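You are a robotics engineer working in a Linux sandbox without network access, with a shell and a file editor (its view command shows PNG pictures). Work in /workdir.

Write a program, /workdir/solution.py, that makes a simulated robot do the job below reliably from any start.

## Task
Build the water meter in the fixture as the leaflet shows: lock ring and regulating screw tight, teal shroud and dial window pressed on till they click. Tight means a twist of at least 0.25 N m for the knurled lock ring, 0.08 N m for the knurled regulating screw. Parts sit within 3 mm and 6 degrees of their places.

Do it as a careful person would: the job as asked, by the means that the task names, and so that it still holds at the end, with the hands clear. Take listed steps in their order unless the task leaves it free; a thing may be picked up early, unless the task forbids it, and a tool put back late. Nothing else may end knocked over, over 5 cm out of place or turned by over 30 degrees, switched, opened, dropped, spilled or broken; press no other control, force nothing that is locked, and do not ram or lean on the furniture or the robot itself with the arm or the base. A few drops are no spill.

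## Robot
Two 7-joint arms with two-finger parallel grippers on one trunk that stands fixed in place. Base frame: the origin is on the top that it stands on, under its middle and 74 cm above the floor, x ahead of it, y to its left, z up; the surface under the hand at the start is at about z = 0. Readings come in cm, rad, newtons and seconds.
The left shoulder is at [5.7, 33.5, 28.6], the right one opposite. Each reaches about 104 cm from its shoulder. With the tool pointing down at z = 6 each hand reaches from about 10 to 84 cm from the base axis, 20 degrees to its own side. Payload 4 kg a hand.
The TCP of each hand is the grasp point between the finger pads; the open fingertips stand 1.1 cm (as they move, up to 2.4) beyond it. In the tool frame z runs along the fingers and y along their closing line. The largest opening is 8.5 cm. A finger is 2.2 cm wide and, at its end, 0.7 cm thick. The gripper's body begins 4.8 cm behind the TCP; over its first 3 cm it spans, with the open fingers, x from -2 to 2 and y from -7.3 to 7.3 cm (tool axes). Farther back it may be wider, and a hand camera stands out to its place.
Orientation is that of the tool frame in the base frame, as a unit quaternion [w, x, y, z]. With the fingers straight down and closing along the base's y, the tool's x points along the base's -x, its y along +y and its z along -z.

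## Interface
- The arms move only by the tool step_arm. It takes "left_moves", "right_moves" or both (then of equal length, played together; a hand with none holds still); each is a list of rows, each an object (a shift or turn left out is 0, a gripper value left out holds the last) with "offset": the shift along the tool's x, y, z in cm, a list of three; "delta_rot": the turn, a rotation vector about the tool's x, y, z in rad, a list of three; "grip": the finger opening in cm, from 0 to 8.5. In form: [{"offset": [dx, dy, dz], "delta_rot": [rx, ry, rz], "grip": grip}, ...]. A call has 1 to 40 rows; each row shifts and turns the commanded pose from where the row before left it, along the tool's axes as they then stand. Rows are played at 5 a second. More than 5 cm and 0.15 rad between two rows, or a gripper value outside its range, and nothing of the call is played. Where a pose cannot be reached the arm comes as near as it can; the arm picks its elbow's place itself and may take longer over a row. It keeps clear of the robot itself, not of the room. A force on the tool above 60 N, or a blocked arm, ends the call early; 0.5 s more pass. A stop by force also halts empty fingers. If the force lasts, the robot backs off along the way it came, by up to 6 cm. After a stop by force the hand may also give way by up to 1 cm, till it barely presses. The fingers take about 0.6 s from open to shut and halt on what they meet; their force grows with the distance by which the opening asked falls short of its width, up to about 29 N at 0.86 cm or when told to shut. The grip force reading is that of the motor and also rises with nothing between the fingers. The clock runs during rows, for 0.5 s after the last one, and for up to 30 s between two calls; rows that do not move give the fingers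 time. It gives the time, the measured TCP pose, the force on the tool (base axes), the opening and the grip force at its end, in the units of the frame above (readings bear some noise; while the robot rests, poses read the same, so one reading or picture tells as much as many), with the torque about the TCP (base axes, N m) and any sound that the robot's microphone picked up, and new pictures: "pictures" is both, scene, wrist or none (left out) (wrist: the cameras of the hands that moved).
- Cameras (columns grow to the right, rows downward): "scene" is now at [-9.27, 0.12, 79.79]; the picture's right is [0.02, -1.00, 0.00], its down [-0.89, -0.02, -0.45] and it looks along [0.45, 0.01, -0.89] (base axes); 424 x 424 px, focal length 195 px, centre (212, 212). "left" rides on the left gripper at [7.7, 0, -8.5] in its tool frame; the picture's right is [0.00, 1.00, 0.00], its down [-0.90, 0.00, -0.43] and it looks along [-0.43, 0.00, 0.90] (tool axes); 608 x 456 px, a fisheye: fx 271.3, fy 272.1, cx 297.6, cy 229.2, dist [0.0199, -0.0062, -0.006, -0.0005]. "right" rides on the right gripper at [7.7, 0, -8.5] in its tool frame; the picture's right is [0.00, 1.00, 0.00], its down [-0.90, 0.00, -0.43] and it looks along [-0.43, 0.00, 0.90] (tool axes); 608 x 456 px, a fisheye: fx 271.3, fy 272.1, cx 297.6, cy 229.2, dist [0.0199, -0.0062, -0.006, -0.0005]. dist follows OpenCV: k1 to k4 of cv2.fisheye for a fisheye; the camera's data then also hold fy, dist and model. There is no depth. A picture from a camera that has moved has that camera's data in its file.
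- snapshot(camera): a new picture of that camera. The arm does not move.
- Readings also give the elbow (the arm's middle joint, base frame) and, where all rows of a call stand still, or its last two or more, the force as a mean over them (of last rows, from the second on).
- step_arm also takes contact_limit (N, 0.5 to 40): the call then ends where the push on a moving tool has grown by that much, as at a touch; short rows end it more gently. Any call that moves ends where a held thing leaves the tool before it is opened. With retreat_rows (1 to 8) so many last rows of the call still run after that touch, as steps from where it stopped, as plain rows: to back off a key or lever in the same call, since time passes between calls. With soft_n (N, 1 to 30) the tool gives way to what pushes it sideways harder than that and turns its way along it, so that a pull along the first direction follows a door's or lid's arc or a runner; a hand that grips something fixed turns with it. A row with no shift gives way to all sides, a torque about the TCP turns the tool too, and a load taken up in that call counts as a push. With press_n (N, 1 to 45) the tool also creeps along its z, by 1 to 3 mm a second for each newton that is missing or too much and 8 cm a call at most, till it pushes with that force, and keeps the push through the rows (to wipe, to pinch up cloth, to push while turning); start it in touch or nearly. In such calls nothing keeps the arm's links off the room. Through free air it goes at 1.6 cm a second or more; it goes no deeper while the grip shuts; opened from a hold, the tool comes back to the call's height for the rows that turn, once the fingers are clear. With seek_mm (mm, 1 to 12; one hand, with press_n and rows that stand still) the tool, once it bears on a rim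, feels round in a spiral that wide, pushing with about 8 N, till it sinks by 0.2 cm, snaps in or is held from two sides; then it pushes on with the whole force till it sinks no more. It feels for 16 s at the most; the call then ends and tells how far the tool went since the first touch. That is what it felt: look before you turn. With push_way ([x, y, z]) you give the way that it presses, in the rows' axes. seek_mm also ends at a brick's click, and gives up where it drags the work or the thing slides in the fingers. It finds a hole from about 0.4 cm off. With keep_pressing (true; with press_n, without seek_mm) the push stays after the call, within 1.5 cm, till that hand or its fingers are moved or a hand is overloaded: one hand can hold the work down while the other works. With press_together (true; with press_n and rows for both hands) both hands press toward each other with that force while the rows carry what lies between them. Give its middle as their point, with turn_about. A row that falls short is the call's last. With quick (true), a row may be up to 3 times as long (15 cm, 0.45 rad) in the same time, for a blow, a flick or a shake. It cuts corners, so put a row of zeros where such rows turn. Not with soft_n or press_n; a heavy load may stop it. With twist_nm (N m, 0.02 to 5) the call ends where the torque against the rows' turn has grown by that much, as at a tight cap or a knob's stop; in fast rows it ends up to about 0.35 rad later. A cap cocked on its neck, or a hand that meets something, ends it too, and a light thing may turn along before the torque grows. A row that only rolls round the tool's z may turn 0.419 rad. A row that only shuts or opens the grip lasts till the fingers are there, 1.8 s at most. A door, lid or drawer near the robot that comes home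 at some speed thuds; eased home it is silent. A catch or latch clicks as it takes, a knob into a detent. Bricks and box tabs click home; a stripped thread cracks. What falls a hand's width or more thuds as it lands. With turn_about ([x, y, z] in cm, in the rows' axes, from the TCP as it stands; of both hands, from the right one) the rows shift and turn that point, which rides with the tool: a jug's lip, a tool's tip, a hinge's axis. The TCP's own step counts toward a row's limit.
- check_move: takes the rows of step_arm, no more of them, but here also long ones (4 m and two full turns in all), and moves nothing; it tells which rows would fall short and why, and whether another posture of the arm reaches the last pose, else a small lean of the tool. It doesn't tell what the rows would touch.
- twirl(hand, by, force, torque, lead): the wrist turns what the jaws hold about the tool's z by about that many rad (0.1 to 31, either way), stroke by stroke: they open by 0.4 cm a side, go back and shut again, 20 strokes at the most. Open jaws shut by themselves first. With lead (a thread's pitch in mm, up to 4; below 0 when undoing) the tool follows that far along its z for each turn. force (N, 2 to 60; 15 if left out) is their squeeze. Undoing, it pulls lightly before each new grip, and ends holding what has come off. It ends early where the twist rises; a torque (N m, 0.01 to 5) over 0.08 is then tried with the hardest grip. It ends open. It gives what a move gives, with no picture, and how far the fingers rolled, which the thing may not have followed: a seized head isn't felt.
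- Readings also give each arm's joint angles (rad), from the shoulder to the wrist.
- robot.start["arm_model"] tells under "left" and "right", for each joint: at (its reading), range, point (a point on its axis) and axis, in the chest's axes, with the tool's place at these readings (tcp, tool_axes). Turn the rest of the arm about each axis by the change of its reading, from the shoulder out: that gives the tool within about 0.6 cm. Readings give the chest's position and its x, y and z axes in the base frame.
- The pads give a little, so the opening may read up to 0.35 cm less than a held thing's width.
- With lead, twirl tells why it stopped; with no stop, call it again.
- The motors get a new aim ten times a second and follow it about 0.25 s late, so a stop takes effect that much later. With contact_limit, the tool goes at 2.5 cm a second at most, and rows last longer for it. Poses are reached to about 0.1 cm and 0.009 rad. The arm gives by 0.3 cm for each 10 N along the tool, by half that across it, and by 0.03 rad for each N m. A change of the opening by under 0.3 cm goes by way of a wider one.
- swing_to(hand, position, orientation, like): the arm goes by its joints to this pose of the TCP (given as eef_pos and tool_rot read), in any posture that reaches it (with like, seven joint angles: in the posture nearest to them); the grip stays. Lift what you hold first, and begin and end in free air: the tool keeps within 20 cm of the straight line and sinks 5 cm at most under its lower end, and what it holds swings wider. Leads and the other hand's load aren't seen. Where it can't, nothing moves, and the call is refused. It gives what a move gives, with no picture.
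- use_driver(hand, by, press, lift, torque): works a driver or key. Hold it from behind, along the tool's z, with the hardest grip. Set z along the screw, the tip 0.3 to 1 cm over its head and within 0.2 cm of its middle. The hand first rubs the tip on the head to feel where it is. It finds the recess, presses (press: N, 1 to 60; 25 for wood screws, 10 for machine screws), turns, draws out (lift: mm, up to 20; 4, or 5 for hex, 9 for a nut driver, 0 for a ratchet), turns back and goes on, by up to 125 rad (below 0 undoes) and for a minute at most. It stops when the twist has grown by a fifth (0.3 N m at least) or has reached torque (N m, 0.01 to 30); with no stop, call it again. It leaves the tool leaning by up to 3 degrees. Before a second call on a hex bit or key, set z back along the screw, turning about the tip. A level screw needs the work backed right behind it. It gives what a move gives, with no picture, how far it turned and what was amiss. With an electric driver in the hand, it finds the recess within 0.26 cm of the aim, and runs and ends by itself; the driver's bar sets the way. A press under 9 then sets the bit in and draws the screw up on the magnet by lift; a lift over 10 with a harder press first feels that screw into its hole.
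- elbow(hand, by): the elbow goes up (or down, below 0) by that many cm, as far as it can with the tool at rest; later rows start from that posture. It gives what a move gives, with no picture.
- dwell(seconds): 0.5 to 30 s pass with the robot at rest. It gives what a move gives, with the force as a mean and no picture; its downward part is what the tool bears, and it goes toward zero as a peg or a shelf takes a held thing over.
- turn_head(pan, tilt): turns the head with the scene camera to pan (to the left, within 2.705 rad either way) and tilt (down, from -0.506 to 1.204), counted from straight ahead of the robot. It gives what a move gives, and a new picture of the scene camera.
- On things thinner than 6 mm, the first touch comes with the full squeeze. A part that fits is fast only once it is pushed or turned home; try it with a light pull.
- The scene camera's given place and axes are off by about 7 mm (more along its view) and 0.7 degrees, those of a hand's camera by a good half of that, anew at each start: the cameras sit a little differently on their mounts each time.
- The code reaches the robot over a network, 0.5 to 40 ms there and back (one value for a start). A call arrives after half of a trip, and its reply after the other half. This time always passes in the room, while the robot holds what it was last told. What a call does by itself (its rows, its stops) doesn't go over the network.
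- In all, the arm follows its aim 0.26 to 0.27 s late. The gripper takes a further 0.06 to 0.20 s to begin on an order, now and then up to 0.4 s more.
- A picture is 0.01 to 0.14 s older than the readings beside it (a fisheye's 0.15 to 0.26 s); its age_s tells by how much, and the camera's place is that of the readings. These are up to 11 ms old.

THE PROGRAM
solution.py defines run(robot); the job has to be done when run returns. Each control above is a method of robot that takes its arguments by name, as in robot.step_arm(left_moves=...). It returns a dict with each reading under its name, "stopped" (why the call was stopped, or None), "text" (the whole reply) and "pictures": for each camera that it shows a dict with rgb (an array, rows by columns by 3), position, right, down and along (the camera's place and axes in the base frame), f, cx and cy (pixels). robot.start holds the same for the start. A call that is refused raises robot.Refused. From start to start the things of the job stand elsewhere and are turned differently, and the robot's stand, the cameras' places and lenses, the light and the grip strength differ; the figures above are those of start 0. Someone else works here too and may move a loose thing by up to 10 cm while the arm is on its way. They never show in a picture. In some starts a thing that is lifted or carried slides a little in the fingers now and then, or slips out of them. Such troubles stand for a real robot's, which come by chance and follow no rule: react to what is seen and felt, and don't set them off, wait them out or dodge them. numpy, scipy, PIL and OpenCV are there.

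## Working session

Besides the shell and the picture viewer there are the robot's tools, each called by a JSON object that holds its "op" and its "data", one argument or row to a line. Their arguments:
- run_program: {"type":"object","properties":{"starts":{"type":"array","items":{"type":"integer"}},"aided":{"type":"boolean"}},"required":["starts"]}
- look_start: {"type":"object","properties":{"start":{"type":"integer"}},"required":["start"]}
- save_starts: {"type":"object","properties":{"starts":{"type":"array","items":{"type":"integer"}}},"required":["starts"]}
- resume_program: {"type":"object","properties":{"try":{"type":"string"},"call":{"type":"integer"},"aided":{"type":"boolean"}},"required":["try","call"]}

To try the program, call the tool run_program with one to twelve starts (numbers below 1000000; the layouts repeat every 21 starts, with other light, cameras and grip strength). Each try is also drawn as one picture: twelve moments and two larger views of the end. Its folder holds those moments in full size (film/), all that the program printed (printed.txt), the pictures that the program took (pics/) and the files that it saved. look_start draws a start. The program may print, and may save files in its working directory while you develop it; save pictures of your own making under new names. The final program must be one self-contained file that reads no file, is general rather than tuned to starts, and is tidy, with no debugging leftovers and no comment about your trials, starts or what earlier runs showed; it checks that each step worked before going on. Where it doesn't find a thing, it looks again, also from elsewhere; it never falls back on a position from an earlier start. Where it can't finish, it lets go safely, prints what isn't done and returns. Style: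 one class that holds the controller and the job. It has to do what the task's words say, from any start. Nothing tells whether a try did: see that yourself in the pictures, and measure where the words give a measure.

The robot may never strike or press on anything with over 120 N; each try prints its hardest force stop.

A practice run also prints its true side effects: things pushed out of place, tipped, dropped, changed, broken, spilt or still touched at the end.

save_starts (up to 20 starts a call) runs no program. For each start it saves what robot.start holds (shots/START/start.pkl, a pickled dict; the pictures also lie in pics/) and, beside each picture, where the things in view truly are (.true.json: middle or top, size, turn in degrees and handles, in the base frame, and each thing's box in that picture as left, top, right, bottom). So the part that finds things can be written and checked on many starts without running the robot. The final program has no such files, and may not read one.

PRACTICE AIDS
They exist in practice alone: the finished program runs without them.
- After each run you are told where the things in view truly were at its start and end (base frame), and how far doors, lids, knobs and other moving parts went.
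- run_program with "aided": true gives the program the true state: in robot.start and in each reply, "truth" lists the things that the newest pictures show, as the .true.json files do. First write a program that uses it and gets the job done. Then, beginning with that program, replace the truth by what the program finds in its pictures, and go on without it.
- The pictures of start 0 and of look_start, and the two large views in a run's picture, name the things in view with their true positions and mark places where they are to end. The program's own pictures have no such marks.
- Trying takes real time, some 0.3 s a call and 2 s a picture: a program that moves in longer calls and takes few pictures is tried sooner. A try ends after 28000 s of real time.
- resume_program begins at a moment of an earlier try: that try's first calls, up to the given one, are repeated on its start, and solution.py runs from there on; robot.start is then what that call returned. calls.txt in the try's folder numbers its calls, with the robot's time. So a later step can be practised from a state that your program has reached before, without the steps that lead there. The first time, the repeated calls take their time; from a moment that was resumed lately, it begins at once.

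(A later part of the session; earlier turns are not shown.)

```bash
cd /workdir; sed -n 420,830p dev/core.py
```

```text
    @staticmethod
    def average(ground, layer, mask):
        """The mean of a map's layer under a mask, for every place of the mask."""
        mask = mask.astype(np.float32)
        total = cv2.filter2D(layer.astype(np.float32) * ground.seen, -1, mask, borderType=cv2.BORDER_CONSTANT)
        seen = cv2.filter2D(ground.seen, -1, np.abs(mask), borderType=cv2.BORDER_CONSTANT)
        return total / np.maximum(seen, 0.7 * np.abs(mask).sum())

    def search(self, ground, pattern, size, yaws):
        """Slides and turns a pattern of (layer, mask) pairs over a map; gives the best score and its pose."""
        steps = np.arange(-int(size / ground.pitch), int(size / ground.pitch) + 1) * ground.pitch
        x, y = np.meshgrid(steps, steps, indexing="ij")
        found = []
        for yaw in yaws:
            pairs = pattern(x * np.cos(yaw) + y * np.sin(yaw), y * np.cos(yaw) - x * np.sin(yaw))
            score = np.prod([np.maximum(self.average(ground, *pair), 0) for pair in pairs], axis=0)
            best = np.unravel_index(score.argmax(), score.shape)
            found.append((float(score[best]), (ground.points[best] * (1, 1, 0), spin(yaw * UP))))
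        return max(found, key=lambda each: each[0])

    @staticmethod
    def coloured(ground, colour):
        """How surely each place of a map has a colour."""
        shade, light = tint(ground.rgb), ground.rgb.max(2) / MAT[1]
        odds = {name: np.exp(-50 * ((shade - np.float32(each)) ** 2).sum(2).clip(0, 1.2)) for name, each in TINTS.items()}
        share = odds.get(colour, odds["plain"]) / sum(odds.values())
        if colour == "black":
            return share * np.clip(2.5 - 3 * light, 0, 1)
        return share * np.clip(3 * light - 2.4, 0, 1) if colour == "white" else share

    @staticmethod
    def grain(ground):
        """The cosine and sine of twice the direction across a map's edges; near 0 where there are none."""
        light = cv2.GaussianBlur(np.log(ground.rgb + 8), (0, 0), 0.8)
        dx, dy = (np.gradient(light, ground.pitch, axis=axis) for axis in (0, 1))
        strength = (dx ** 2 + dy ** 2).sum(2) + 0.15
        return (dx ** 2 - dy ** 2).sum(2) / strength, 2 * (dx * dy).sum(2) / strength

    def round_score(self, ground, name):
        """How well each place of a map suits the middle of a part's widest face."""
        part = PARTS[name]
        inner, outer = part.bore, part.radius
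        steps = np.arange(-int((outer + 2) / ground.pitch), int((outer + 2) / ground.pitch) + 1) * ground.pitch
        radius, angle = np.hypot(steps[:, None], steps), np.arctan2(steps, steps[:, None])
        ways, colour = self.grain(ground), self.coloured(ground, part.colour)

        def within(layer, low, high):
            return self.average(ground, layer, (radius >= low) & (radius < high))

        def circling(low, high):
            """1 where the edges in this band run round the middle, -1 where they are spokes."""
            band = (radius >= low) & (radius < high)
            return sum(self.average(ground, way, band * turn(2 * angle)) for way, turn in zip(ways, (np.cos, np.sin))) * 2 / np.pi

        if name == "impeller":
            terms = [-1.5 * circling(0.7, 1.4), 1.5 * within(colour, 0, 1.2), 3 * within(ground.mat, 1.8, 2.3) - 1.4]
        elif name == "seal":
            terms = [2 * within(colour, 2.2, 2.7), within(1 - colour, 0, 1.8), within(1 - colour, 3.0, 3.5)]
        else:
            hollow = inner > 1.4 and name not in ("body", "chamber")
            terms = [circling(outer - 0.12, outer + 0.12), within(colour, inner * hollow, outer - 0.05),
                     1.6 * within(1 - colour, outer + 0.3, outer + 0.9)]
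            terms += [1.5 * within(1 - colour, 0, inner - 0.3), 1.3 * circling(inner - 0.12, inner + 0.12)] if hollow else []
        return np.prod(np.clip(terms + [2.5 * within(ground.mat, outer + 0.6, outer + 2)], 0, 1), axis=0)

    def find_fixture(self, ground, yaws):
        """A white plate with four dark posts and the mat all round."""
        white = (1 - ground.mat) * np.clip(3 * ground.rgb.min(2) / MAT[1] - 2.5, 0, 1)

        def pattern(u, v):
            outside = np.maximum(abs(u) - PLATE[0], abs(v) - PLATE[1])
            post = (abs(abs(u) - 3.7) < 0.9) & (abs(abs(v) - 1.8) < 0.6)
            border = np.clip(outside - 0.2, 0, 0.5) * (outside < 1.8)
            return [(white, np.clip(-outside, 0, 0.5) * (outside > -1.5)), (1 - white * (ground.rgb.min(2) > 150), post)] + [
                (ground.mat, border * (side * v > PLATE[1])) for side in (-1, 1)] + [(ground.mat, border * (abs(v) < PLATE[1]))]
        return self.search(ground, pattern, 13, yaws)

    def find_leaflet(self, ground, yaws):
        """Its lower edge: paper behind it, the mat before it and beyond both of its ends."""
        mat, half = ground.mat, LEAFLET[0] / 2
        paper = (1 - mat) * np.clip(4 * ground.rgb[..., 0] / MAT[0] - 3, 0, 1)

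        def pattern(u, v):
            return [(mat, np.clip(-v, 0, 0.5) * (v > -2) * (abs(u) < half)),
                    (paper, np.clip(v, 0, 0.5) * (v < 1.5) * (abs(u) < half)),
                    (1 - mat, (abs(v - 4) < 2) & (abs(u) < half - 3))] + [
                    (mat, (abs(u - side * (half + 2)) < 1.5) & (abs(v - 0.7) < 0.7)) for side in (-1, 1)]
        return self.search(ground, pattern, half + 4, yaws)

    def part_map(self, views, name, centre, half, pitch):
        """Places on the bench, and how well each suits a part."""
        ground = self.ground(views, centre, half, pitch, PARTS[name].face + RESTS.get(name, 0))
        places, score = ground.points * (1, 1, 0), self.round_score(ground, name)
        u, v, _ = np.moveaxis((places - self.leaflet[0]) @ self.leaflet[1], -1, 0)
        score[(abs(u) < LEAFLET[0] / 2 + 2) & (v > 0)] = 0
        u, v, _ = np.moveaxis((places - self.fixture[0]) @ self.fixture[1], -1, 0)
        score[(abs(u) < PLATE[0]) & (abs(v) < PLATE[1]) | (abs(v) > WORK_AREA[1])] = 0
        return places[score > 0.1], score[score > 0.1]

    def best_place(self, name, places, score):
        """The best score and place that no other part claims, and the best score elsewhere."""
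        for other, (place, _) in self.loose.items():
            score = score * (other == name or np.hypot(*(places - place)[:, :2].T) > PARTS[other].radius + 0.5)
        if not score.any():
            return 0, None, 0
        place = places[score.argmax()]
        return score.max(), place, (score * (np.linalg.norm(places - place, axis=1) > 2.5)).max()

    def take_stock(self, views):
        """Finds the parts that aren't built in yet, the surest first, and the two stands."""
        maps = {name: self.part_map(views, name, self.fixture[0], WORK_AREA[0], 0.15) for name in PARTS if name not in self.built}
        self.loose = {}
        while maps:
            found = {name: self.best_place(name, *each) for name, each in maps.items()}
            name = max(found, key=lambda each: found[each][0] / (found[each][2] + 0.1))
            self.log("stock", name, *found[name])
            if found[name][0] > 0.2:
                self.loose[name] = self.locate(views, name, found[name][1])[0]
            del maps[name]
        if "screw" in self.loose:
            self.stands["holder"] = self.loose["screw"][0] * (1, 1, 0), self.fixture[1]
        if "seal" in self.loose:
            self.find_rail(views, self.loose["seal"][0])

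    def find_rail(self, views, near):
        """A grey bar with the mat on both sides and at both ends."""
        ground = self.ground(views, near, 14, 0.1, RAIL[2])

        def pattern(u, v):
            outside = np.maximum(abs(u) - RAIL[0], abs(v) - RAIL[1])
            border = (outside > 0) * np.clip(0.8 - outside, 0, 1)
            return [(1 - ground.mat, outside < 0), (1 - ground.mat, (outside < 0) * np.clip(0.5 + outside, 0, 1)),
                    (ground.mat, border * (abs(v) < RAIL[1])), (ground.mat, border * (abs(u) < RAIL[0]))]
        score, pose = self.search(ground, pattern, 5.5, [yaw_of(self.fixture[1])])
        self.log("rail", score, pose[0])
        if score > 0.22:
            self.stands["rail"] = pose

    @staticmethod
    def best_turn(ground, place, layer, mask):
        """The axes about a place that bring the most of a map's layer under a mask."""
        x, y, _ = np.moveaxis(ground.points - place, -1, 0)
        yaws = np.radians(np.arange(0, 360, 2))
        sums = [(layer * ground.seen * mask(x * np.cos(yaw) + y * np.sin(yaw), y * np.cos(yaw) - x * np.sin(yaw))).sum()
                for yaw in yaws]
        return spin(yaws[np.argmax(sums)] * UP)

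    def body_axes(self, views, place):
        """The pipe gives the body's direction but for half a turn; the boss on one end settles it."""
        ground = self.ground(views, place, 9, 0.125, place[2] + 2.0)
        axes = self.best_turn(ground, place, self.coloured(ground, "brass"),
                              lambda u, v: (abs(abs(u) - 6) < 2.3) * np.clip(1.8 - abs(v), 0, 1))
        ends = [self.fit_boss(views, place + side * axes @ BOSS_PLACE) for side in (1, -1)]
        self.log("boss ends", [round(end[1], 2) for end in ends])
        way = place - max(ends, key=lambda end: end[1])[0]
        return spin(np.arctan2(way[1], way[0]) * UP)

    def dial_axes(self, views, place):
        """The counter's window lies across the upper half of the dial."""
        ground = self.ground(views, place, 2.2, 0.04, place[2] + PARTS["register"].height)
        light = ground.rgb[..., 1]
        marks = cv2.morphologyEx(light, cv2.MORPH_BLACKHAT, np.ones((19, 19)))
        return self.best_turn(ground, place, marks, lambda u, v: (abs(u) < 1.7) * (abs(v - 0.75) < 0.35))

    def footing(self, name, place):
        """Where a part's underside is if it stands about here on the bench."""
        in_holder = name == "screw" and np.linalg.norm((self.stands.get("holder", [place])[0] - place)[:2]) < 1.5
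        return np.r_[place[:2], RESTS[name] if in_holder else 0]

    def locate(self, views, name, place):
        """The exact pose of a part that lies about here on the bench, and how well the pictures bear it out."""
        if name == "seal":
            return self.fit_seal(views, (place * (1, 1, 0) + RESTS[name] * UP, np.eye(3)), (1, 1, 0.5, 0.3, 0.3))
        guesses = [guess for step in (0.3, 0.6) for guess in scattered(self.footing(name, place), LEVEL, step)]
        (place, axes), share = self.fit_round(views, name, guesses, SLIDING)
        return (place, self.body_axes(views, place) if name == "body" else axes), share

    # ------------------------------------------------------------------ fitting shapes to pictures

    @staticmethod
    def fixture_edges(eye):
        """Points and tangents on the outlines of the fixture's plate and posts."""
        outlines = [(np.array(PLATE) * [(1, 1, 1), (-1, 1, 1), (-1, -1, 1), (1, -1, 1)], 0.5)]
        for signs in ((1, 1, 1), (-1, 1, 1), (-1, -1, 1), (1, -1, 1)):
            post = np.array(POST) * signs
            outlines.append((post[ConvexHull(flattened(post, eye, 0)).vertices], 0.22))
        points, tangents = [], []
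        for polygon, pitch in outlines:
            for start, end in zip(polygon, np.roll(polygon, -1, 0)):
                length = np.linalg.norm(end - start)
                for along in np.arange(0.3, length - 0.25, pitch):
                    points.append(start + (end - start) * along / length)
                    tangents.append((end - start) / length)
        return np.array(points), np.array(tangents)

    def match_edges(self, view, edges, pose, reach):
        """For the model's edge points in sight, finds the picture's edge within reach pixels.

        Returns the points (in the model's frame), the pixels found and the edges' normals."""
        place, axes = pose
        points, tangents = edges((self.eye(view)[0] - place) @ axes)
        seen = self.in_sight(view, points @ axes.T + place)
        points, tangents = points[seen], tangents[seen]
        if len(points) == 0:
            return Record(points=points, pixels=np.zeros((0, 2)), normals=np.zeros((0, 2)), contrast=0, tried=0)
        pixels = self.project(view, points @ axes.T + place)
        along = self.project(view, (points + 0.01 * tangents) @ axes.T + place) - pixels
        along /= np.linalg.norm(along, axis=1, keepdims=True)
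        normals = along[:, ::-1] * (-1, 1)
        steps = np.arange(-reach - 2, reach + 2.01, 0.25)
        lines = pixels[:, None] + steps[:, None] * normals[:, None]
        profile = sum(self.sample(view.rgb, lines + k * along[:, None]) for k in (-1, 0, 1)) / 3
        slope = 4 * np.linalg.norm(gaussian_filter1d(profile, 2.2, axis=1, order=1), axis=2)
        peak = (slope >= np.roll(slope, 1, 1)) & (slope > np.roll(slope, -1, 1)) & (np.abs(steps) <= reach)
        peak &= slope > 2.5 + 0.03 * profile.mean(2)
        best = (peak * slope * np.exp(-0.5 * (steps / (0.6 * reach)) ** 2)).argmax(1)
        index = np.flatnonzero(peak.any(1))
        best = best[index]
        # Blur mixes light linearly, so that is the scale on which an edge's middle is true.
        light = (profile[index] / 255) ** 2.2
        slope = np.linalg.norm(gaussian_filter1d(light, 2.2, axis=1, order=1), axis=2)
        best = (slope * (np.abs(steps - steps[best, None]) < 0.8)).argmax(1)
        each = np.arange(len(index))
        before, top, after = (slope[each, best + k] for k in (-1, 0, 1))
        offset = steps[best] + 0.125 * np.clip((before - after) / np.minimum(before - 2 * top + after, -1e-9), -1, 1)
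        contrast = (light[each, best + 5] - light[each, best - 5]).mean(1)
        return Record(points=points[index], pixels=pixels[index] + offset[:, None] * normals[index],
                      normals=normals[index], contrast=contrast, tried=len(points))

    def misfit(self, view, match, pose, mount=None):
        pixels = self.project(view, match.points @ pose[1].T + pose[0], mount)
        return ((pixels - match.pixels) * match.normals).sum(1)

    def fit(self, views, edges, pose, freedom, reaches=(4, 2.5, 1.5)):
        """Shifts and turns a model till its edges lie on those of the pictures.

        freedom is how far each of the three shifts and turns is expected to be off (0: fixed).
        Returns the pose and the share of the model's edge points that the pictures bear out."""
        freedom = np.array(freedom, float)
        free = np.flatnonzero(freedom)

        def moved(change):
            full = np.zeros(6)
            full[free] = change
            return pose[0] + full[:3], spin(full[3:]) @ pose[1]

        def misfits(change):
            return np.concatenate([self.misfit(v, m, moved(change)) for v, m in zip(views, matches)])

        change = np.zeros(len(free))
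        for reach in reaches:
            matches = [self.match_edges(view, edges, moved(change), reach) for view in views]
            for _ in range(4):
                errors = misfits(change)
                slopes = np.array([misfits(change + 1e-4 * unit) - errors for unit in np.eye(len(free))]) / 1e-4
                weighted = slopes / (1 + (errors / (0.3 * reach)) ** 2)
                change = change - np.linalg.solve(weighted @ slopes.T + np.diag(freedom[free] ** -2.0),
                                                  weighted @ errors + change * freedom[free] ** -2.0)
        tried = max(sum(match.tried for match in matches), 20)
        return moved(change), float((np.abs(misfits(change)) < 0.8).sum() / tried)

    def fit_round(self, views, name, poses, freedom):
        """The best fit of an upright part from several first guesses, since one rim is easily taken for the next."""
        if name == "seal":
            return self.fit_seal(views, poses[0], freedom[:5])
        if name == "impeller":
            poses = [(place, axes @ spin(turn * np.pi / 12 * UP)) for place, axes in poses for turn in range(4)]
            freedom = (*freedom[:5], 0.2)
        fits = [self.fit(views, lambda eye: outline("cup" if name == "body" else name, eye), pose, freedom) for pose in poses]
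        return max(fits, key=lambda each: each[1])

    def fit_boss(self, views, place):
        pose, share = self.fit(views, lambda eye: outline("boss", eye), (place, LEVEL), SLIDING, (5, 3, 2, 1.5))
        return pose[0], share

    def fit_seal(self, views, pose, freedom):
        """The seal is too thin for edges: this lays a circle through the lines of sight to its red."""
        middle, eyes, ways = pose[0] + PARTS["seal"].face * pose[1][:, 2], [], []
        for view in views:
            ground, eye = self.ground([view], middle, 3.6, 0.06, middle[2]), self.eye(view)[0]
            red = ground.points[cv2.erode(self.coloured(ground, "red") * ground.seen, np.eye(3, dtype=np.uint8)) > 0.4]
            eyes, ways = eyes + [np.tile(eye, (len(red), 1))], ways + [red - eye]
        eyes, ways, freedom = np.vstack(eyes), np.vstack(ways), np.array(freedom, float)

        def hits(change):
            """Where the lines of sight meet the seal's plane, in its own frame."""
            place, axes = middle + change[:3], spin([*change[3:], 0]) @ pose[1]
            lengths = ((place - eyes) @ axes[:, 2]) / (ways @ axes[:, 2])
            return (eyes + ways * lengths[:, None] - place) @ axes

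        def misfits(x):
            return np.r_[np.linalg.norm(hits(x * freedom), axis=1) - SEAL_RADIUS, 0.3 * x]

        x = np.zeros(5)
        for spread in (0.4, 0.15, 0.08):
            x = least_squares(misfits, x, loss="cauchy", f_scale=spread, max_nfev=25).x
        near = hits(x * freedom)[np.abs(misfits(x)[:-5]) < 0.15]
        counts = np.histogram(np.arctan2(near[:, 1], near[:, 0]), 36, (-np.pi, np.pi))[0]
        axes = spin([*(x * freedom)[3:], 0]) @ pose[1]
        return (middle + (x * freedom)[:3] - PARTS["seal"].face * axes[:, 2], axes), float(np.mean(counts > 2))

    def calibrate(self, hand, views, fixture):
        """Finds how the hand's camera sits on its mount, and where this arm has the fixture."""
        def misfits(x):
            pose, glare = (x[6:9], spin(x[9] * UP)), x[10]
            edges = [self.misfit(view, match, pose, x[:6]) - glare * match.contrast
                     for view, match in zip(views, matches)]
            return np.concatenate(edges + [x[:6] * (1, 1, 1, 50, 50, 50), [5 * x[8], 0.2 * glare]])

        x = np.r_[self.mount[hand], fixture[0], rotvec(fixture[1])[2], 0]
        for reach in (15, 10, 6, 4, 2.5, 2):
            matches = [self.match_edges(view, self.fixture_edges, fixture, reach) for view in views]
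            x = least_squares(misfits, x, loss="cauchy", f_scale=0.25 * reach, x_scale="jac", max_nfev=15).x
            self.mount[hand], fixture = x[:6], (x[6:9], spin(x[9] * UP))
        self.log("calibrated", hand, x[:3], np.degrees(x[3:6]), x[6:], np.median(np.abs(misfits(x))))
        return fixture, (np.abs(misfits(x)) < 0.8).sum() / sum(match.tried for match in matches)

    # ------------------------------------------------------------------ finding a part however it lies

    def things(self, *ignore):
        """The poses of all that is known to be on the bench."""
        known = {"fixture": self.fixture, **self.stands, **self.loose}
        known.update({name: (self.seat(name), self.fixture[1]) for name in self.built})
        return {name: pose for name, pose in known.items() if pose is not None and name not in ignore}

    def surroundings(self, *ignore):
        """The same as one shape, with the mat."""
        mat = [] if "mat" in ignore else [block(200, 200, 0, -50)]
        return mat + [piece for name, pose in self.things(*ignore).items() for piece in placed(SHAPES[name], *pose)]

    def clues(self, view, name, centre, half, pitch):
        """A level map of one view: where a part's colour is that no known thing explains, and how the edges run."""
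        ground, eye = self.ground([view], centre, half, pitch, centre[2]), self.eye(view)[0]
        shares, corner = {colour: self.coloured(ground, colour) for colour in TINTS}, ground.points[0, 0, :2]

        def suits(thing):
            colour = PARTS[thing].colour if thing in PARTS else None
            return shares[colour] + 0.35 * shares["plain"] if colour in shares and colour != "plain" else shares["plain"]

        known = shares["mat"]
        for thing, (place, axes) in self.things(name).items():
            covered = splat((flattened(skin(thing) @ axes.T + place, eye, centre[2]) - corner) / pitch, len(known))
            known = np.maximum(known, widened(covered, 0.25 / pitch) * suits(thing))
        u, v = np.moveaxis((flattened(ground.points, eye, 0) - self.leaflet[0][:2]) @ self.leaflet[1][:2, :2], -1, 0)
        seen = ground.seen * ((abs(u) > LEAFLET[0] / 2 + 1) | (v < -0.3))
        layers = np.dstack([2 * suits(name) / (suits(name) + known + 0.1) - 1, *self.grain(ground)]) * seen[..., None]
        return Record(eye=eye, layers=layers.astype(np.float32), corner=corner, pitch=pitch, height=centre[2])

    @staticmethod
    def clues_about(clues, middle, size):
        """The maps of all views on one square about a point, level with it."""
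        layers = []
        for clue in clues:
            scale = (clue.eye[2] - clue.height) / (clue.eye[2] - middle[2])
            first = flattened(middle - size // 2 * clue.pitch * (1 - UP), clue.eye, clue.height)
            row, column = (first - clue.corner) / clue.pitch
            layers.append(cv2.warpAffine(clue.layers, np.array([[scale, 0, column], [0, scale, row]]), (size, size),
                                         flags=cv2.INTER_LINEAR | cv2.WARP_INVERSE_MAP))
        return np.dstack(layers)

    @staticmethod
    def stencil(clues, name, middle, axes, size):
        """What those maps would show of a part with its middle at that point."""
        place, layers = middle - PARTS[name].height / 2 * axes[:, 2], []

        def cells(points):
            return (flattened(points @ axes.T + place, clue.eye, middle[2]) - middle[:2]) / clue.pitch + size // 2

        for clue in clues:
            inside = widened(splat(cells(skin(name, 0.8 * clue.pitch)), size), 0)
            around = widened(inside, 0.45 / clue.pitch) - inside
            points, tangents = outline(name, (clue.eye - place) @ axes)
            ways = (cells(points + 0.01 * tangents) - cells(points)) @ (1, 1j)
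            grain = -ways ** 2 / (np.abs(ways) + 1e-9) / np.abs(ways).sum()
            layers += [0.4 * (inside / inside.sum() - around / around.sum()),
                       splat(cells(points), size, grain.real), splat(cells(points), size, grain.imag)]
        return np.dstack(layers) / len(clues)

    def rummage(self, clues, name, centre, half, step):
        """Tries a part in all attitudes wherever it could rest near a point; gives (score, middle, axes), the best first."""
        part, pitch = PARTS[name], clues[0].pitch
        points = skin(name) - part.height / 2 * UP
        reach = np.linalg.norm(points, axis=1).max()
        size = fft.next_fast_len(int(2 * (half + reach + 0.6) / pitch), True)
        steps = (np.arange(size) - size // 2) * pitch
        places = np.stack(np.broadcast_arrays(centre[0] + steps[:, None], centre[1] + steps, 0), -1)
        low, support = np.where(np.hypot(steps[:, None], steps) < half, 0.0, np.inf), np.zeros((size, size))
        for thing, (place, axes) in self.things(name).items():
            top, apart = (skin(thing) @ axes[2]).max() + place[2], np.linalg.norm((places - place)[..., :2], axis=-1)
            tops = skin(thing, 0.4) @ axes.T + place
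            support = np.maximum(support, top * widened(splat((tops - places[0, 0])[:, :2] / pitch, size), reach / pitch))
            if thing in PARTS:
                low = np.maximum(low, (apart < PARTS[thing].radius - 0.5) * (
                    min(top, part.seat + part.height / 2 - 0.4) if thing in self.built else top))
        heights = np.arange(0.15, support[low < np.inf].max() + reach + 0.3, step)
        maps = np.array([self.clues_about(clues, np.r_[centre[:2], height], size) for height in heights])
        maps, found = fft.rfft2(maps.transpose(0, 3, 1, 2)), []
        for axes in attitudes(name, step):
            stencil = fft.ifftshift(self.stencil(clues, name, centre, axes, size).transpose(2, 0, 1), (1, 2))
            score = fft.irfft2(np.einsum("hcij,cij->hij", maps, fft.rfft2(stencil).conj()), (size, size))
            rest, levels = -(points @ axes[2]).min(), heights[:, None, None]
            score *= (levels > np.maximum(low, rest) - 0.35) & (levels < support + rest + 0.35)
            level, row, column = np.unravel_index(score.argmax(), score.shape)
            found.append((float(score.max()), places[row, column] + heights[level] * UP, axes))
        return sorted(found, key=lambda each: -each[0])

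    def hunches(self, views, name, centre):
        """The places in wide views that look the most like a part."""
        pitch = {"body": 0.25, "impeller": 0.12, "screw": 0.12}.get(name, 0.15)
        centre, places = np.r_[centre[:2], 1.5], []
```

```bash
cd /workdir; sed -n 830,1230p dev/core.py
```

```text
        centre, places = np.r_[centre[:2], 1.5], []
        clues = [self.clues(view, name, centre, 32, pitch) for view in views]
        tiles = [centre + (x, y, 0) for x in (-12, 0, 12) for y in (-12, 0, 12)]
        found = [each for tile in tiles for each in self.rummage(clues, name, tile, 8.5, 0.5)]
        for score, middle, _ in sorted(found, key=lambda each: -each[0]):
            if score > 0.25 and all(np.linalg.norm((middle - place)[:2]) > 3 for place in places):
                self.log("hunch", name, score, middle)
                places.append(middle)
            if len(places) == 3:
                break
        return places

    def colour_share(self, views, name, pose):
        """How much of what shows of a part, were it at this pose, has the part's colour."""
        (inner, outer, _, top), shares = PARTS[name].rings[-1], []
        for view in views:
            ground = self.ground([view], pose[0] + top * pose[1][:, 2], outer + 0.5, 0.05, pose[0][2] + top)
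            radius = np.linalg.norm(ground.points - ground.points.mean((0, 1)), axis=-1)
            shares.append(self.coloured(ground, PARTS[name].colour)[(radius > inner) & (radius < outer) & (ground.seen > 0)])
        return float(np.mean(np.concatenate(shares + [[0]])))

    def recognise(self, views, name, near):
        """How a part lies in close views of a place: its pose, and how well that is borne out."""
        part, half = PARTS[name], PARTS[name].height / 2
        pitch = {"body": 0.2, "impeller": 0.06, "screw": 0.06}.get(name, 0.1)
        clues = [self.clues(view, name, near, 130 * pitch, pitch) for view in views]
        found = self.rummage(clues, name, near, 2.5, 0.3)
        _, middle, axes = found[0]
        guesses = [(each, turned) for _, each, turned in found[:8]]
        sides = [LEVEL] if name in EITHER_WAY_UP else [LEVEL, np.diag([1.0, -1.0, -1.0])]
        guesses += [(middle + shift * axes[:, 2], axes @ side) for side in sides for shift in (-0.6, -0.3, 0, 0.3, 0.6)]
        if name == "body":
            guesses += [(each, turned @ spin(np.pi * UP)) for each, turned in guesses]
        guesses = [((each - half * turned[:, 2], turned), TUMBLED, 1 + 0.2 * turned[2, 2]) for each, turned in guesses]
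        yaws = {"body": [yaw_of(axes), yaw_of(axes) + np.pi], "impeller": np.arange(4) * np.pi / 12}.get(name, [0])
        for place, freedom, likelihood in ((self.footing(name, middle), SLIDING, 1.35), (self.seat(name), SEATED, 1.7)):
            if np.linalg.norm((place - near)[:2]) < 3:
                guesses += [((each, spin(yaw * UP)), (*freedom[:5], 0.2), likelihood)
                            for yaw in yaws for each, _ in scattered(place, LEVEL, 0.12)[::2]]
        nearby = [piece for piece in self.surroundings(name) if distance([piece], near) < 12]
        fits = []
        for (place, axes), freedom, likelihood in guesses:
            around = placed([each for each in nearby[1:] if distance([each], place) < 6], -place @ axes, axes.T)
            (place, axes), share = self.fit(views, lambda eye: outline(name, eye, around), (place, axes), freedom)
            count = np.mean([len(outline(name, (clue.eye - place) @ axes, around)[0]) for clue in clues])
            middle = place + half * axes[:, 2]
            look = (self.clues_about(clues, middle, 128) * self.stencil(clues, name, middle, axes, 128)).sum()
            gap = distance(nearby, skin(name) @ axes.T + place).min()
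            rests = 0.2 + 0.8 * np.exp(-(max(abs(gap) - 0.15, 0) / 0.2) ** 2)
            fits.append(Record(pose=(place, axes), share=share, count=count, look=look, gap=gap, likelihood=likelihood, freedom=freedom,
                               merit=(share - 0.3) * count * max(look, 0.01) * rests * likelihood))
        self.fits = fits
        return max(fits, key=lambda each: each.merit)

    # ------------------------------------------------------------------ planning

    def shoulder(self, hand):
        return np.array(self.robot.start["chest position"]) + self.robot.start["arm_model"][hand]["point"][1]

    def bearing(self, hand, pose):
        """The direction from the shoulder to the wrist."""
        wrist = pose[0] - HAND_LENGTH * pose[1][:, 2] - self.shoulder(hand)
        return np.arctan2(wrist[1], wrist[0])

    def posture(self, hand, pose):
        """Rough joint angles for a pose, with the elbow straight up; None where it is out of reach."""
        place, axes = pose
        wrist = place - HAND_LENGTH * axes[:, 2] - self.shoulder(hand)
        span, bearing = np.linalg.norm(wrist), np.arctan2(wrist[1], wrist[0])
        if not 25.5 < span < UPPER_ARM + FOREARM - 1.2:
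            return None
        lift = np.arcsin(wrist[2] / span) + np.arccos((UPPER_ARM ** 2 + span ** 2 - FOREARM ** 2) / (2 * UPPER_ARM * span))
        bend = np.arccos((span ** 2 - UPPER_ARM ** 2 - FOREARM ** 2) / (2 * UPPER_ARM * FOREARM))
        outward = axes[:2, 2] @ wrist[:2] / np.linalg.norm(wrist[:2])
        return np.array([INWARD[hand] * bearing, np.pi / 2 - lift, 0, bend, 0,
                         np.pi / 2 + lift - bend - np.arcsin(outward),
                         wrap(np.pi + INWARD[hand] * (yaw_of(axes) - bearing))])

    def strain(self, hand, pose):
        """How awkward a pose is for the arm: 0 for easy ones, infinite for those to keep out of.

        With the upper arm upright the arm flips over into a posture that soon ends at a joint's limit.
        Rolling the wrist swings the elbow out, and it has to stay off the wall behind the bench."""
        joints = self.posture(hand, pose)
        if joints is None or joints[1] < 0.1 or abs(joints[5]) > 1.9 or abs(joints[6]) > 2.9:
            return np.inf
        swung = INWARD[hand] * (joints[0] - 0.1 - 0.2 * joints[6])
        elbow = self.shoulder(hand) + spin(swung * UP)[:, 0] * UPPER_ARM * np.sin(joints[1])
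        if self.fixture is not None and (elbow - self.fixture[0]) @ self.fixture[1][:, 1] > ELBOW_ROOM:
            return np.inf
        return 8 * max(0.3 - joints[1], 0) + 2 * max(abs(joints[6]) - 2.0, 0) + 2 * max(0.6 - joints[3], 0)

    def clearance(self, pose, opening, ignore=None):
        """The least gap between the hand at a pose and the things around it."""
        gap, tip = opening / 2, tip_reach(opening)
        balls = [(x, side * y, z, radius) for side in (-1, 1) for x, y, z, radius in (
            (-0.75, gap + 0.35, tip - 0.35, 0.4), (0.75, gap + 0.35, tip - 0.35, 0.4),
            (-0.45, gap + 0.75, tip - 1.3, 0.7), (0.45, gap + 0.75, tip - 1.3, 0.7),
            (0, gap + 1.0, tip - 3.0, 1.2), (0, gap + 1.3, tip - 5.0, 1.8), (0, 5.2, -6.5, 2.2))]
        balls += [(0, 0, -z, 4.8) for z in range(10, 34, 4)] + [(*CAMERA_IN_TOOL, 3.2)]
        balls = np.array(balls)
        points = balls[:, :3] @ pose[1].T + pose[0]

        def to_box(frame, middle, half):
            return np.linalg.norm(np.maximum(np.abs((points - frame[0]) @ frame[1] - middle) - half, 0), axis=1)

        def to_post(place, radius, height):
            beside = np.linalg.norm(points[:, :2] - place[:2], axis=1) - radius
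            return np.hypot(np.maximum(beside, 0), np.maximum(points[:, 2] - height, 0))

        gaps = [to_post(self.shoulder(hand), 6.5, 33) for hand in HANDS] + [to_post(np.array([-2, 0]), 6.5, 80)]
        if self.fixture is not None and ignore != "meter":
            gaps += [to_box(self.fixture, 0, PLATE), to_box(self.fixture, 0, (8.5, 2.4, 4.4)),
                     to_post(self.fixture[0], 3.05, self.tower)]
        for name, (place, axes) in self.loose.items():
            if name != ignore:
                gaps.append(to_post(place, PARTS[name].radius, place[2] + PARTS[name].height))
            if name == "body":
                gaps.append(to_box((place, axes), 0, (8.5, 1.25, 3.0)))
        gaps += [to_box(frame, 0, half) for name, (frame, half) in self.stands.items() if name != ignore]
        if self.leaflet is not None:
            u, v, z = ((points - self.leaflet[0]) @ self.leaflet[1]).T
            front = z * np.sin(LEAFLET_LEAN) - v * np.cos(LEAFLET_LEAN)
            gaps.append(np.max([front, np.abs(u) - LEAFLET[0] / 2, z - 27, v - 20], axis=0) - 1.0)
        return float((np.min(gaps, axis=0) - balls[:, 3]).min())

    def in_reach(self, hand, goals):
        rows, (place, axes) = [], self.aim[hand]
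        for goal_place, goal_axes in goals:
            rows.append({"offset": (axes.T @ (goal_place - place)).tolist(),
                         "delta_rot": rotvec(axes.T @ goal_axes).tolist()})
            place, axes = goal_place, goal_axes
        text = self.robot.check_move(**{hand + "_moves": rows})["text"]
        if "short" in text:
            self.log("check", text)
        return "short" not in text

    def route(self, hand, goal, below=2.5):
        """Waypoints to a pose that keep what hangs below the TCP over all things.

        The hand turns the way that its last joint allows, and rounds its shoulder and the leaflet."""
        start, joints = self.aim[hand], self.now[hand + "_joint angles"]
        yaw, bearings = wrap(yaw_of(goal[1]) - yaw_of(start[1])), [self.bearing(hand, pose) for pose in (start, goal)]
        roll = wrap(np.pi + INWARD[hand] * (yaw_of(goal[1]) - bearings[1]))
        needed = INWARD[hand] * (roll - joints[6]) + bearings[1] - bearings[0]
        yaw += 2 * np.pi * np.round((needed - yaw) / (2 * np.pi))
        rest = rotvec(spin(-yaw * UP) @ goal[1] @ start[1].T)
        count = int(max(np.linalg.norm(goal[0] - start[0]) / 6, abs(yaw) / 0.5, 1)) + 1
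        places, points = np.linspace(start[0], goal[0], count + 1), []
        room = np.min([np.hypot(*(places - self.shoulder(each))[:, :2].T) for each in HANDS], axis=0)
        turned = np.r_[0, np.cumsum(np.clip(np.minimum(room[1:], room[:-1]) - 18, 0.5, 8))]
        for place, share in zip(places, turned / turned[-1]):
            axes = spin(share * yaw * UP) @ spin(share * rest) @ start[1]
            near = self.fixture is not None and np.linalg.norm((place - self.fixture[0])[:2]) < 14
            place[2] = max(place[2], below + 1.5 + (max(self.tower, 4.6) if near else 3.6))
            if 0 < share < 1:
                away = (place - HAND_LENGTH * axes[:, 2] - self.shoulder(hand)) * (1, 1, 0)
                for _ in range(12):
                    joints = self.posture(hand, (place, axes))
                    if np.linalg.norm(away) > 45 or joints is not None and joints[1] > 0.22:
                        break
                    place = place + away / np.linalg.norm(away)
                while self.clearance((place, axes), 8.5) < 0.7 and place[2] < 36:
                    place = place + UP
            points.append((place, axes))
        return points + [goal]

    def go(self, hand, *goals, stride=4.0):
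        """A move through free air; it has to arrive."""
        for way in (goals, goals[-1:]):
            stopped = self.move(hand, *way, stride=stride)
            miss = np.linalg.norm(self.pose(hand)[0] - goals[-1][0])
            if not stopped and miss < 0.6:
                return
            if stopped or miss > 2:
                break
        raise Trouble(f"the {hand} hand did not get where it should ({stopped or 'out of reach'})")

    def travel(self, hand, goal, below=2.5, stride=4.0):
        self.go(hand, *self.route(hand, goal, below), stride=stride)

    def trim(self, hand, goal, within=0.05, tries=3):
        """Corrects the last fraction of a millimetre."""
        for _ in range(tries):
            miss = goal[0] - self.pose(hand)[0]
            if np.hypot(miss[0], miss[1]) < within and abs(miss[2]) < 2 * within:
                break
            place, axes = self.aim[hand]
            self.play(hand, [{"offset": (axes.T @ miss * 0.8).tolist()}])
            self.aim[hand] = place + 0.8 * miss, axes
        self.log("trim", _, self.pose(hand)[0] - goal[0])

    def park_pose(self, hand):
        """High up; out to its own side where there is known to be room for that."""
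        inboard, outboard = [(self.shoulder(hand) * (1, 1, 0) + spin(INWARD[hand] * bearing * UP) @ (49, 0, 36),
                              pointing_down(INWARD[hand] * (bearing + 0.2 - np.pi))) for bearing in (0.27, -0.5)]
        return outboard if self.fixture is not None and self.strain(hand, outboard) < np.inf else inboard

    def swing(self, hand, pose):
        """Takes the arm to a high pose by its joints, which also mends an awkward posture."""
        x, y, z, w = Rotation.from_matrix(pose[1]).as_quat()
        self.call("swing_to", hand=hand, position=pose[0].tolist(), orientation=[w, x, y, z],
                  like=self.posture(hand, pose).tolist())
        self.aim[hand] = self.pose(hand)
        self.log("swing", hand, self.aim[hand][0] - pose[0], self.now[hand + "_joint angles"], self.now[hand + "_elbow"])

    def park(self, hand):
        goal = self.park_pose(hand)
        if self.now[hand + "_joint angles"][1] > 0.05 and np.linalg.norm(self.pose(hand)[0] - goal[0]) > 2:
            self.move(hand, *self.route(hand, goal))
        if self.now[hand + "_joint angles"][1] < 0.15:
            self.swing(hand, goal)
        self.raise_elbow(hand)

    def raise_elbow(self, hand):
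        """Over many moves the elbow drifts to one side; this brings it back on top."""
        joints = self.now[hand + "_joint angles"]
        if abs(joints[2] + 0.2 * joints[6]) > 0.65:
            self.call("elbow", hand=hand, by=10)
            self.aim[hand] = self.pose(hand)
            self.log("elbow", hand, joints, self.now[hand + "_joint angles"])

    def take_over(self, hand):
        self.park(HANDS[1 - HANDS.index(hand)])
        self.active = hand

    def effort(self, hand, pose):
        """The strain of a pose, with something added for leaning, reaching across and changing hands."""
        strain = self.strain(hand, pose)
        if strain == np.inf:
            return strain
        outward = (pose[0] - self.shoulder(hand)) * (1, 1, 0)
        sideways = np.cross(outward / np.linalg.norm(outward), pose[1][:, 2])[2]
        crossing = max(pose[0][1] * INWARD[hand], 0)
        return (strain + 5 * np.arccos(min(-pose[1][2, 2], 1)) + 3 * abs(sideways) + crossing / 25
                + 0.3 * (hand != self.active) + 0.2 * abs(self.posture(hand, pose)[6] - 0.5))

    def viewpoints(self, target, distance, slant=0.12, hands=HANDS):
        """Poses from which a camera looks down on a place past its fingers, as (cost, hand, pose), the best first."""
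        found = []
        for hand in hands:
            for yaw in np.radians(np.arange(0, 360, 20)):
                for lean in np.radians((0, -12, 12, -24, 24, 36)):
                    axes = pointing_down(yaw, lean)
                    pose = target - distance * pointing_down(yaw, lean + slant)[:, 2] - axes @ CAMERA_IN_TOOL, axes
                    cost = self.effort(hand, pose)
                    if cost < np.inf and self.clearance(pose, 8.5) > 1.5:
                        found.append((cost, hand, pose))
        return sorted(found, key=lambda each: each[0])

    def upright_grasps(self, name):
        """The tool's poses for taking a part that stands upright, each with what it costs."""
        part, (place, axes) = PARTS[name], self.loose[name]
        for turn in np.radians(np.arange(0, 360, 15)):
            for lean in np.radians((0, -8, 8, -15, 15, -21, 21, -26, 26, 30)):
                tool = pointing_down(yaw_of(axes) + turn, lean)
                tips = place + (part.tip + 0.6 * abs(np.sin(lean))) * UP
                yield 2 * (lean != 0) + 6 * abs(np.sin(turn)) * (name == "body"), (tips - tip_reach(part.width) * tool[:, 2], tool)

    def seal_grasps(self):
        """The tool leans as the seal does, and its fingertips go as far past it as the mat and the rail allow."""
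        seal, (place, axes) = PARTS["seal"], self.loose["seal"]
        soles = np.array([(x, side * (seal.radius + y), 0) for x in np.linspace(-1.2, 1.2, 7)
                          for y in (-0.1, 0.5, 1.2) for side in (-1, 1)])
        for yaw in np.radians(np.arange(0, 360, 10)):
            for shift in (0, -0.4, 0.4, -0.7, 0.7):
                tool = axes @ pointing_down(yaw)
                points = place + (soles + (shift, 0, 0)) @ tool.T
                floor = np.zeros(len(points))
                for (middle, stand), half in self.stands.values():
                    floor[(abs((points - middle) @ stand)[:, :2] < np.add(half[:2], 0.1)).all(1)] = half[2]
                depth = min((points[:, 2] - floor).min() - 0.03, -seal.tip)
                yield abs(shift) - 12 * depth, (place + tool @ (shift, 0, depth - tip_reach(seal.width)), tool)

    def grasps(self, name):
        """The ways to take a part, as (cost, hand, pose), the best first."""
        found = []
        for extra, (place, axes) in self.seal_grasps() if name == "seal" else self.upright_grasps(name):
            poses = [(place, axes), (place + HOVER * UP, axes)]
            if name == "body" and axes[2, 2] < -0.999:
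                poses.append((self.fixture[0] + 6 * UP, self.fixture[1] @ self.loose[name][1].T @ axes))
            costs = {hand: max(self.effort(hand, pose) for pose in poses) for hand in HANDS}
            gap = self.clearance((place, axes), PARTS[name].width + 1.2, name) if min(costs.values()) < np.inf else 0
            found += [(cost + extra + 10 * max(0.6 - gap, 0), hand, (place, axes))
                      for hand, cost in costs.items() if gap > 0.05 and cost < np.inf]
        return sorted(found, key=lambda each: each[0])

    def reach(self, choices, rise=0.0):
        """Goes to the best of (cost, hand, pose) that an arm can get to, or stops short above it."""
        for _ in range(8):
            if not choices:
                break
            _, hand, pose = choices[0]
            self.take_over(hand)
            way = self.route(hand, (pose[0] + rise * UP, pose[1]))
            if self.in_reach(hand, way + [pose]):
                self.go(hand, *way)
                return pose
            choices = [each for each in choices if each[1] != hand or np.linalg.norm(rotvec(each[2][1] @ pose[1].T)) > 0.7]
        raise Trouble("no arm gets there")

    def carried(self, place, yaw):
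        """The tool's pose that has the held part upright at a place."""
        axes = spin(yaw * UP) @ self.hold.axes.T
        return place - axes @ self.hold.place, axes

    def held(self):
        """The pose of the part in the hand."""
        place, axes = self.pose(self.active)
        return place + axes @ self.hold.place, axes @ self.hold.axes

    # ------------------------------------------------------------------ getting to know the bench

    def find_bench(self):
        """Takes the hands out of the head camera's way and finds the fixture and the leaflet with it."""
        for hand in HANDS:
            place, axes = self.aim[hand]
            self.move(hand, (np.r_[place[:2], max(place[2], 36)], axes))
        for hand in HANDS:
            self.park(hand)
        for pan, tilt in ((0, 1.1), (0.5, 1.0), (-0.5, 1.0)):
            self.call("turn_head", pan=pan, tilt=tilt)
            scene = self.look("scene")
            score, fixture = self.find_fixture(self.ground([scene], (45, 0), 60, 0.5, PLATE[2]), np.radians(np.arange(0, 180, 4)))
            sides = []
            for axes in (fixture[1], fixture[1] @ spin(np.pi * UP)):
                behind = self.ground([scene], fixture[0] + 35 * axes[:, 1], 45, 0.5, 0.2)
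                sides.append((*self.find_leaflet(behind, yaw_of(axes) + np.radians(np.arange(-24, 25, 2))), axes))
            leaflet_score, leaflet, axes = max(sides, key=lambda side: side[0])
            self.log("bench", score, fixture[0], yaw_of(axes), [side[0] for side in sides], leaflet[0], yaw_of(leaflet[1]))
            if score > 0.27 and leaflet_score > 0.27:
                self.fixture, self.leaflet = (fixture[0], axes), leaflet
                return
        raise Trouble("the fixture or the leaflet was not found")

    def measure_fixture(self, hand):
        """Looks at the fixture from five sides, which tells its place and how the hand's camera sits."""
        self.take_over(hand)
        self.grip(hand, 8.5)
        place, views = self.fixture[0], []
        inward = self.bearing(hand, (place, pointing_down(0))) + np.pi
        for roll, lean, height in ((-0.4, 0, 15), (0, -0.35, 8), (0, 0, 8), (1.05, 0.26, 9), (2.1, 0, 8)):
            poses = [(place + height * UP, pointing_down(inward + INWARD[hand] * roll, share * lean))
                     for share in (1, 0.5, 0)]
            self.travel(hand, min(poses, key=lambda pose: self.strain(hand, pose) > 0.5), below=1)
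            views.append(self.look(hand))
        _, rough = self.find_fixture(self.ground(views, place, 18, 0.25, PLATE[2]),
                                     yaw_of(self.fixture[1]) + np.radians(np.arange(-6, 7)))
        fixture, share = self.calibrate(hand, views, rough)
        self.log("fixture", hand, rough[0], fixture[0], share)
        if share < 0.5:
            raise Trouble("the fixture does not look as it should")
        self.fixture = fixture[0] * (1, 1, 0), fixture[1]

    def survey(self, spread=1.0):
        """Looks the whole bench over from above, and notes where the leaflet, the parts and the bare mat are."""
        targets = [self.fixture[0] + self.fixture[1] @ (spread * u, spread * v, 0)
                   for u, v in ((0, -8), (-26, -8), (-26, 11), (0, 11), (26, 11), (26, -8))]
        stops, views = [stop for stop in (self.viewpoints(target, 34) for target in targets) if stop], []
        for stop in sorted(stops, key=lambda stop: stop[0][1] != self.active):
            self.reach(stop)
            views.append(self.look(self.active))
        score, leaflet = self.find_leaflet(self.ground(views, self.leaflet[0], 30, 0.25, 0.2),
                                           yaw_of(self.leaflet[1]) + np.radians(np.arange(-3, 4)))
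        self.log("leaflet", score, leaflet[0] - self.leaflet[0])
        if score > 0.3 and np.linalg.norm(leaflet[0] - self.leaflet[0]) < 4:
            self.leaflet = leaflet
        self.bench = self.ground(views, self.fixture[0], 40, 0.25, 0)
        self.take_stock(views)

    def look_from_two_sides(self, target, hands=HANDS):
        choices = self.viewpoints(target, 14.5, 0.45, hands)
        first = self.reach(choices)
        views = [self.look(self.active)]
        eye = first[0] + first[1] @ CAMERA_IN_TOOL
        apart = [(cost + max(9 - np.linalg.norm(pose[0] + pose[1] @ CAMERA_IN_TOOL - eye), 0), hand, pose)
                 for cost, hand, pose in choices if hand == self.active]
        self.reach(sorted(apart, key=lambda each: each[0]))
        return views + [self.look(self.active)]

    def spot(self, views, name, near, half):
        """Looks for a part around a place and notes its pose; one that still seems to be there is taken at that."""
        places, score = self.part_map(views, name, near, half, 0.125)
        still = name in self.loose and np.linalg.norm((places - near)[:, :2], axis=1) < 1.0
        for allowed in (still, True):
            best, place, rival = self.best_place(name, places, score * allowed)
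            if best > 0.2:
                pose, share = self.locate(views, name, place)
                self.log("spot", name, best, rival, pose[0], share)
                if share > 0.3:
                    self.loose[name] = pose
                    return True
        self.log("not spotted", name, best)
        self.loose.pop(name, None)
        return False

    def seek(self, name, near):
        """Looks for a missing part from above the place where it was last, then all over the bench."""
        self.reach(self.viewpoints(near * (1, 1, 0), 32))
        if not self.spot([self.look(self.active)], name, near, 22):
            for spread in (1.0, 1.35, 0.7):
```

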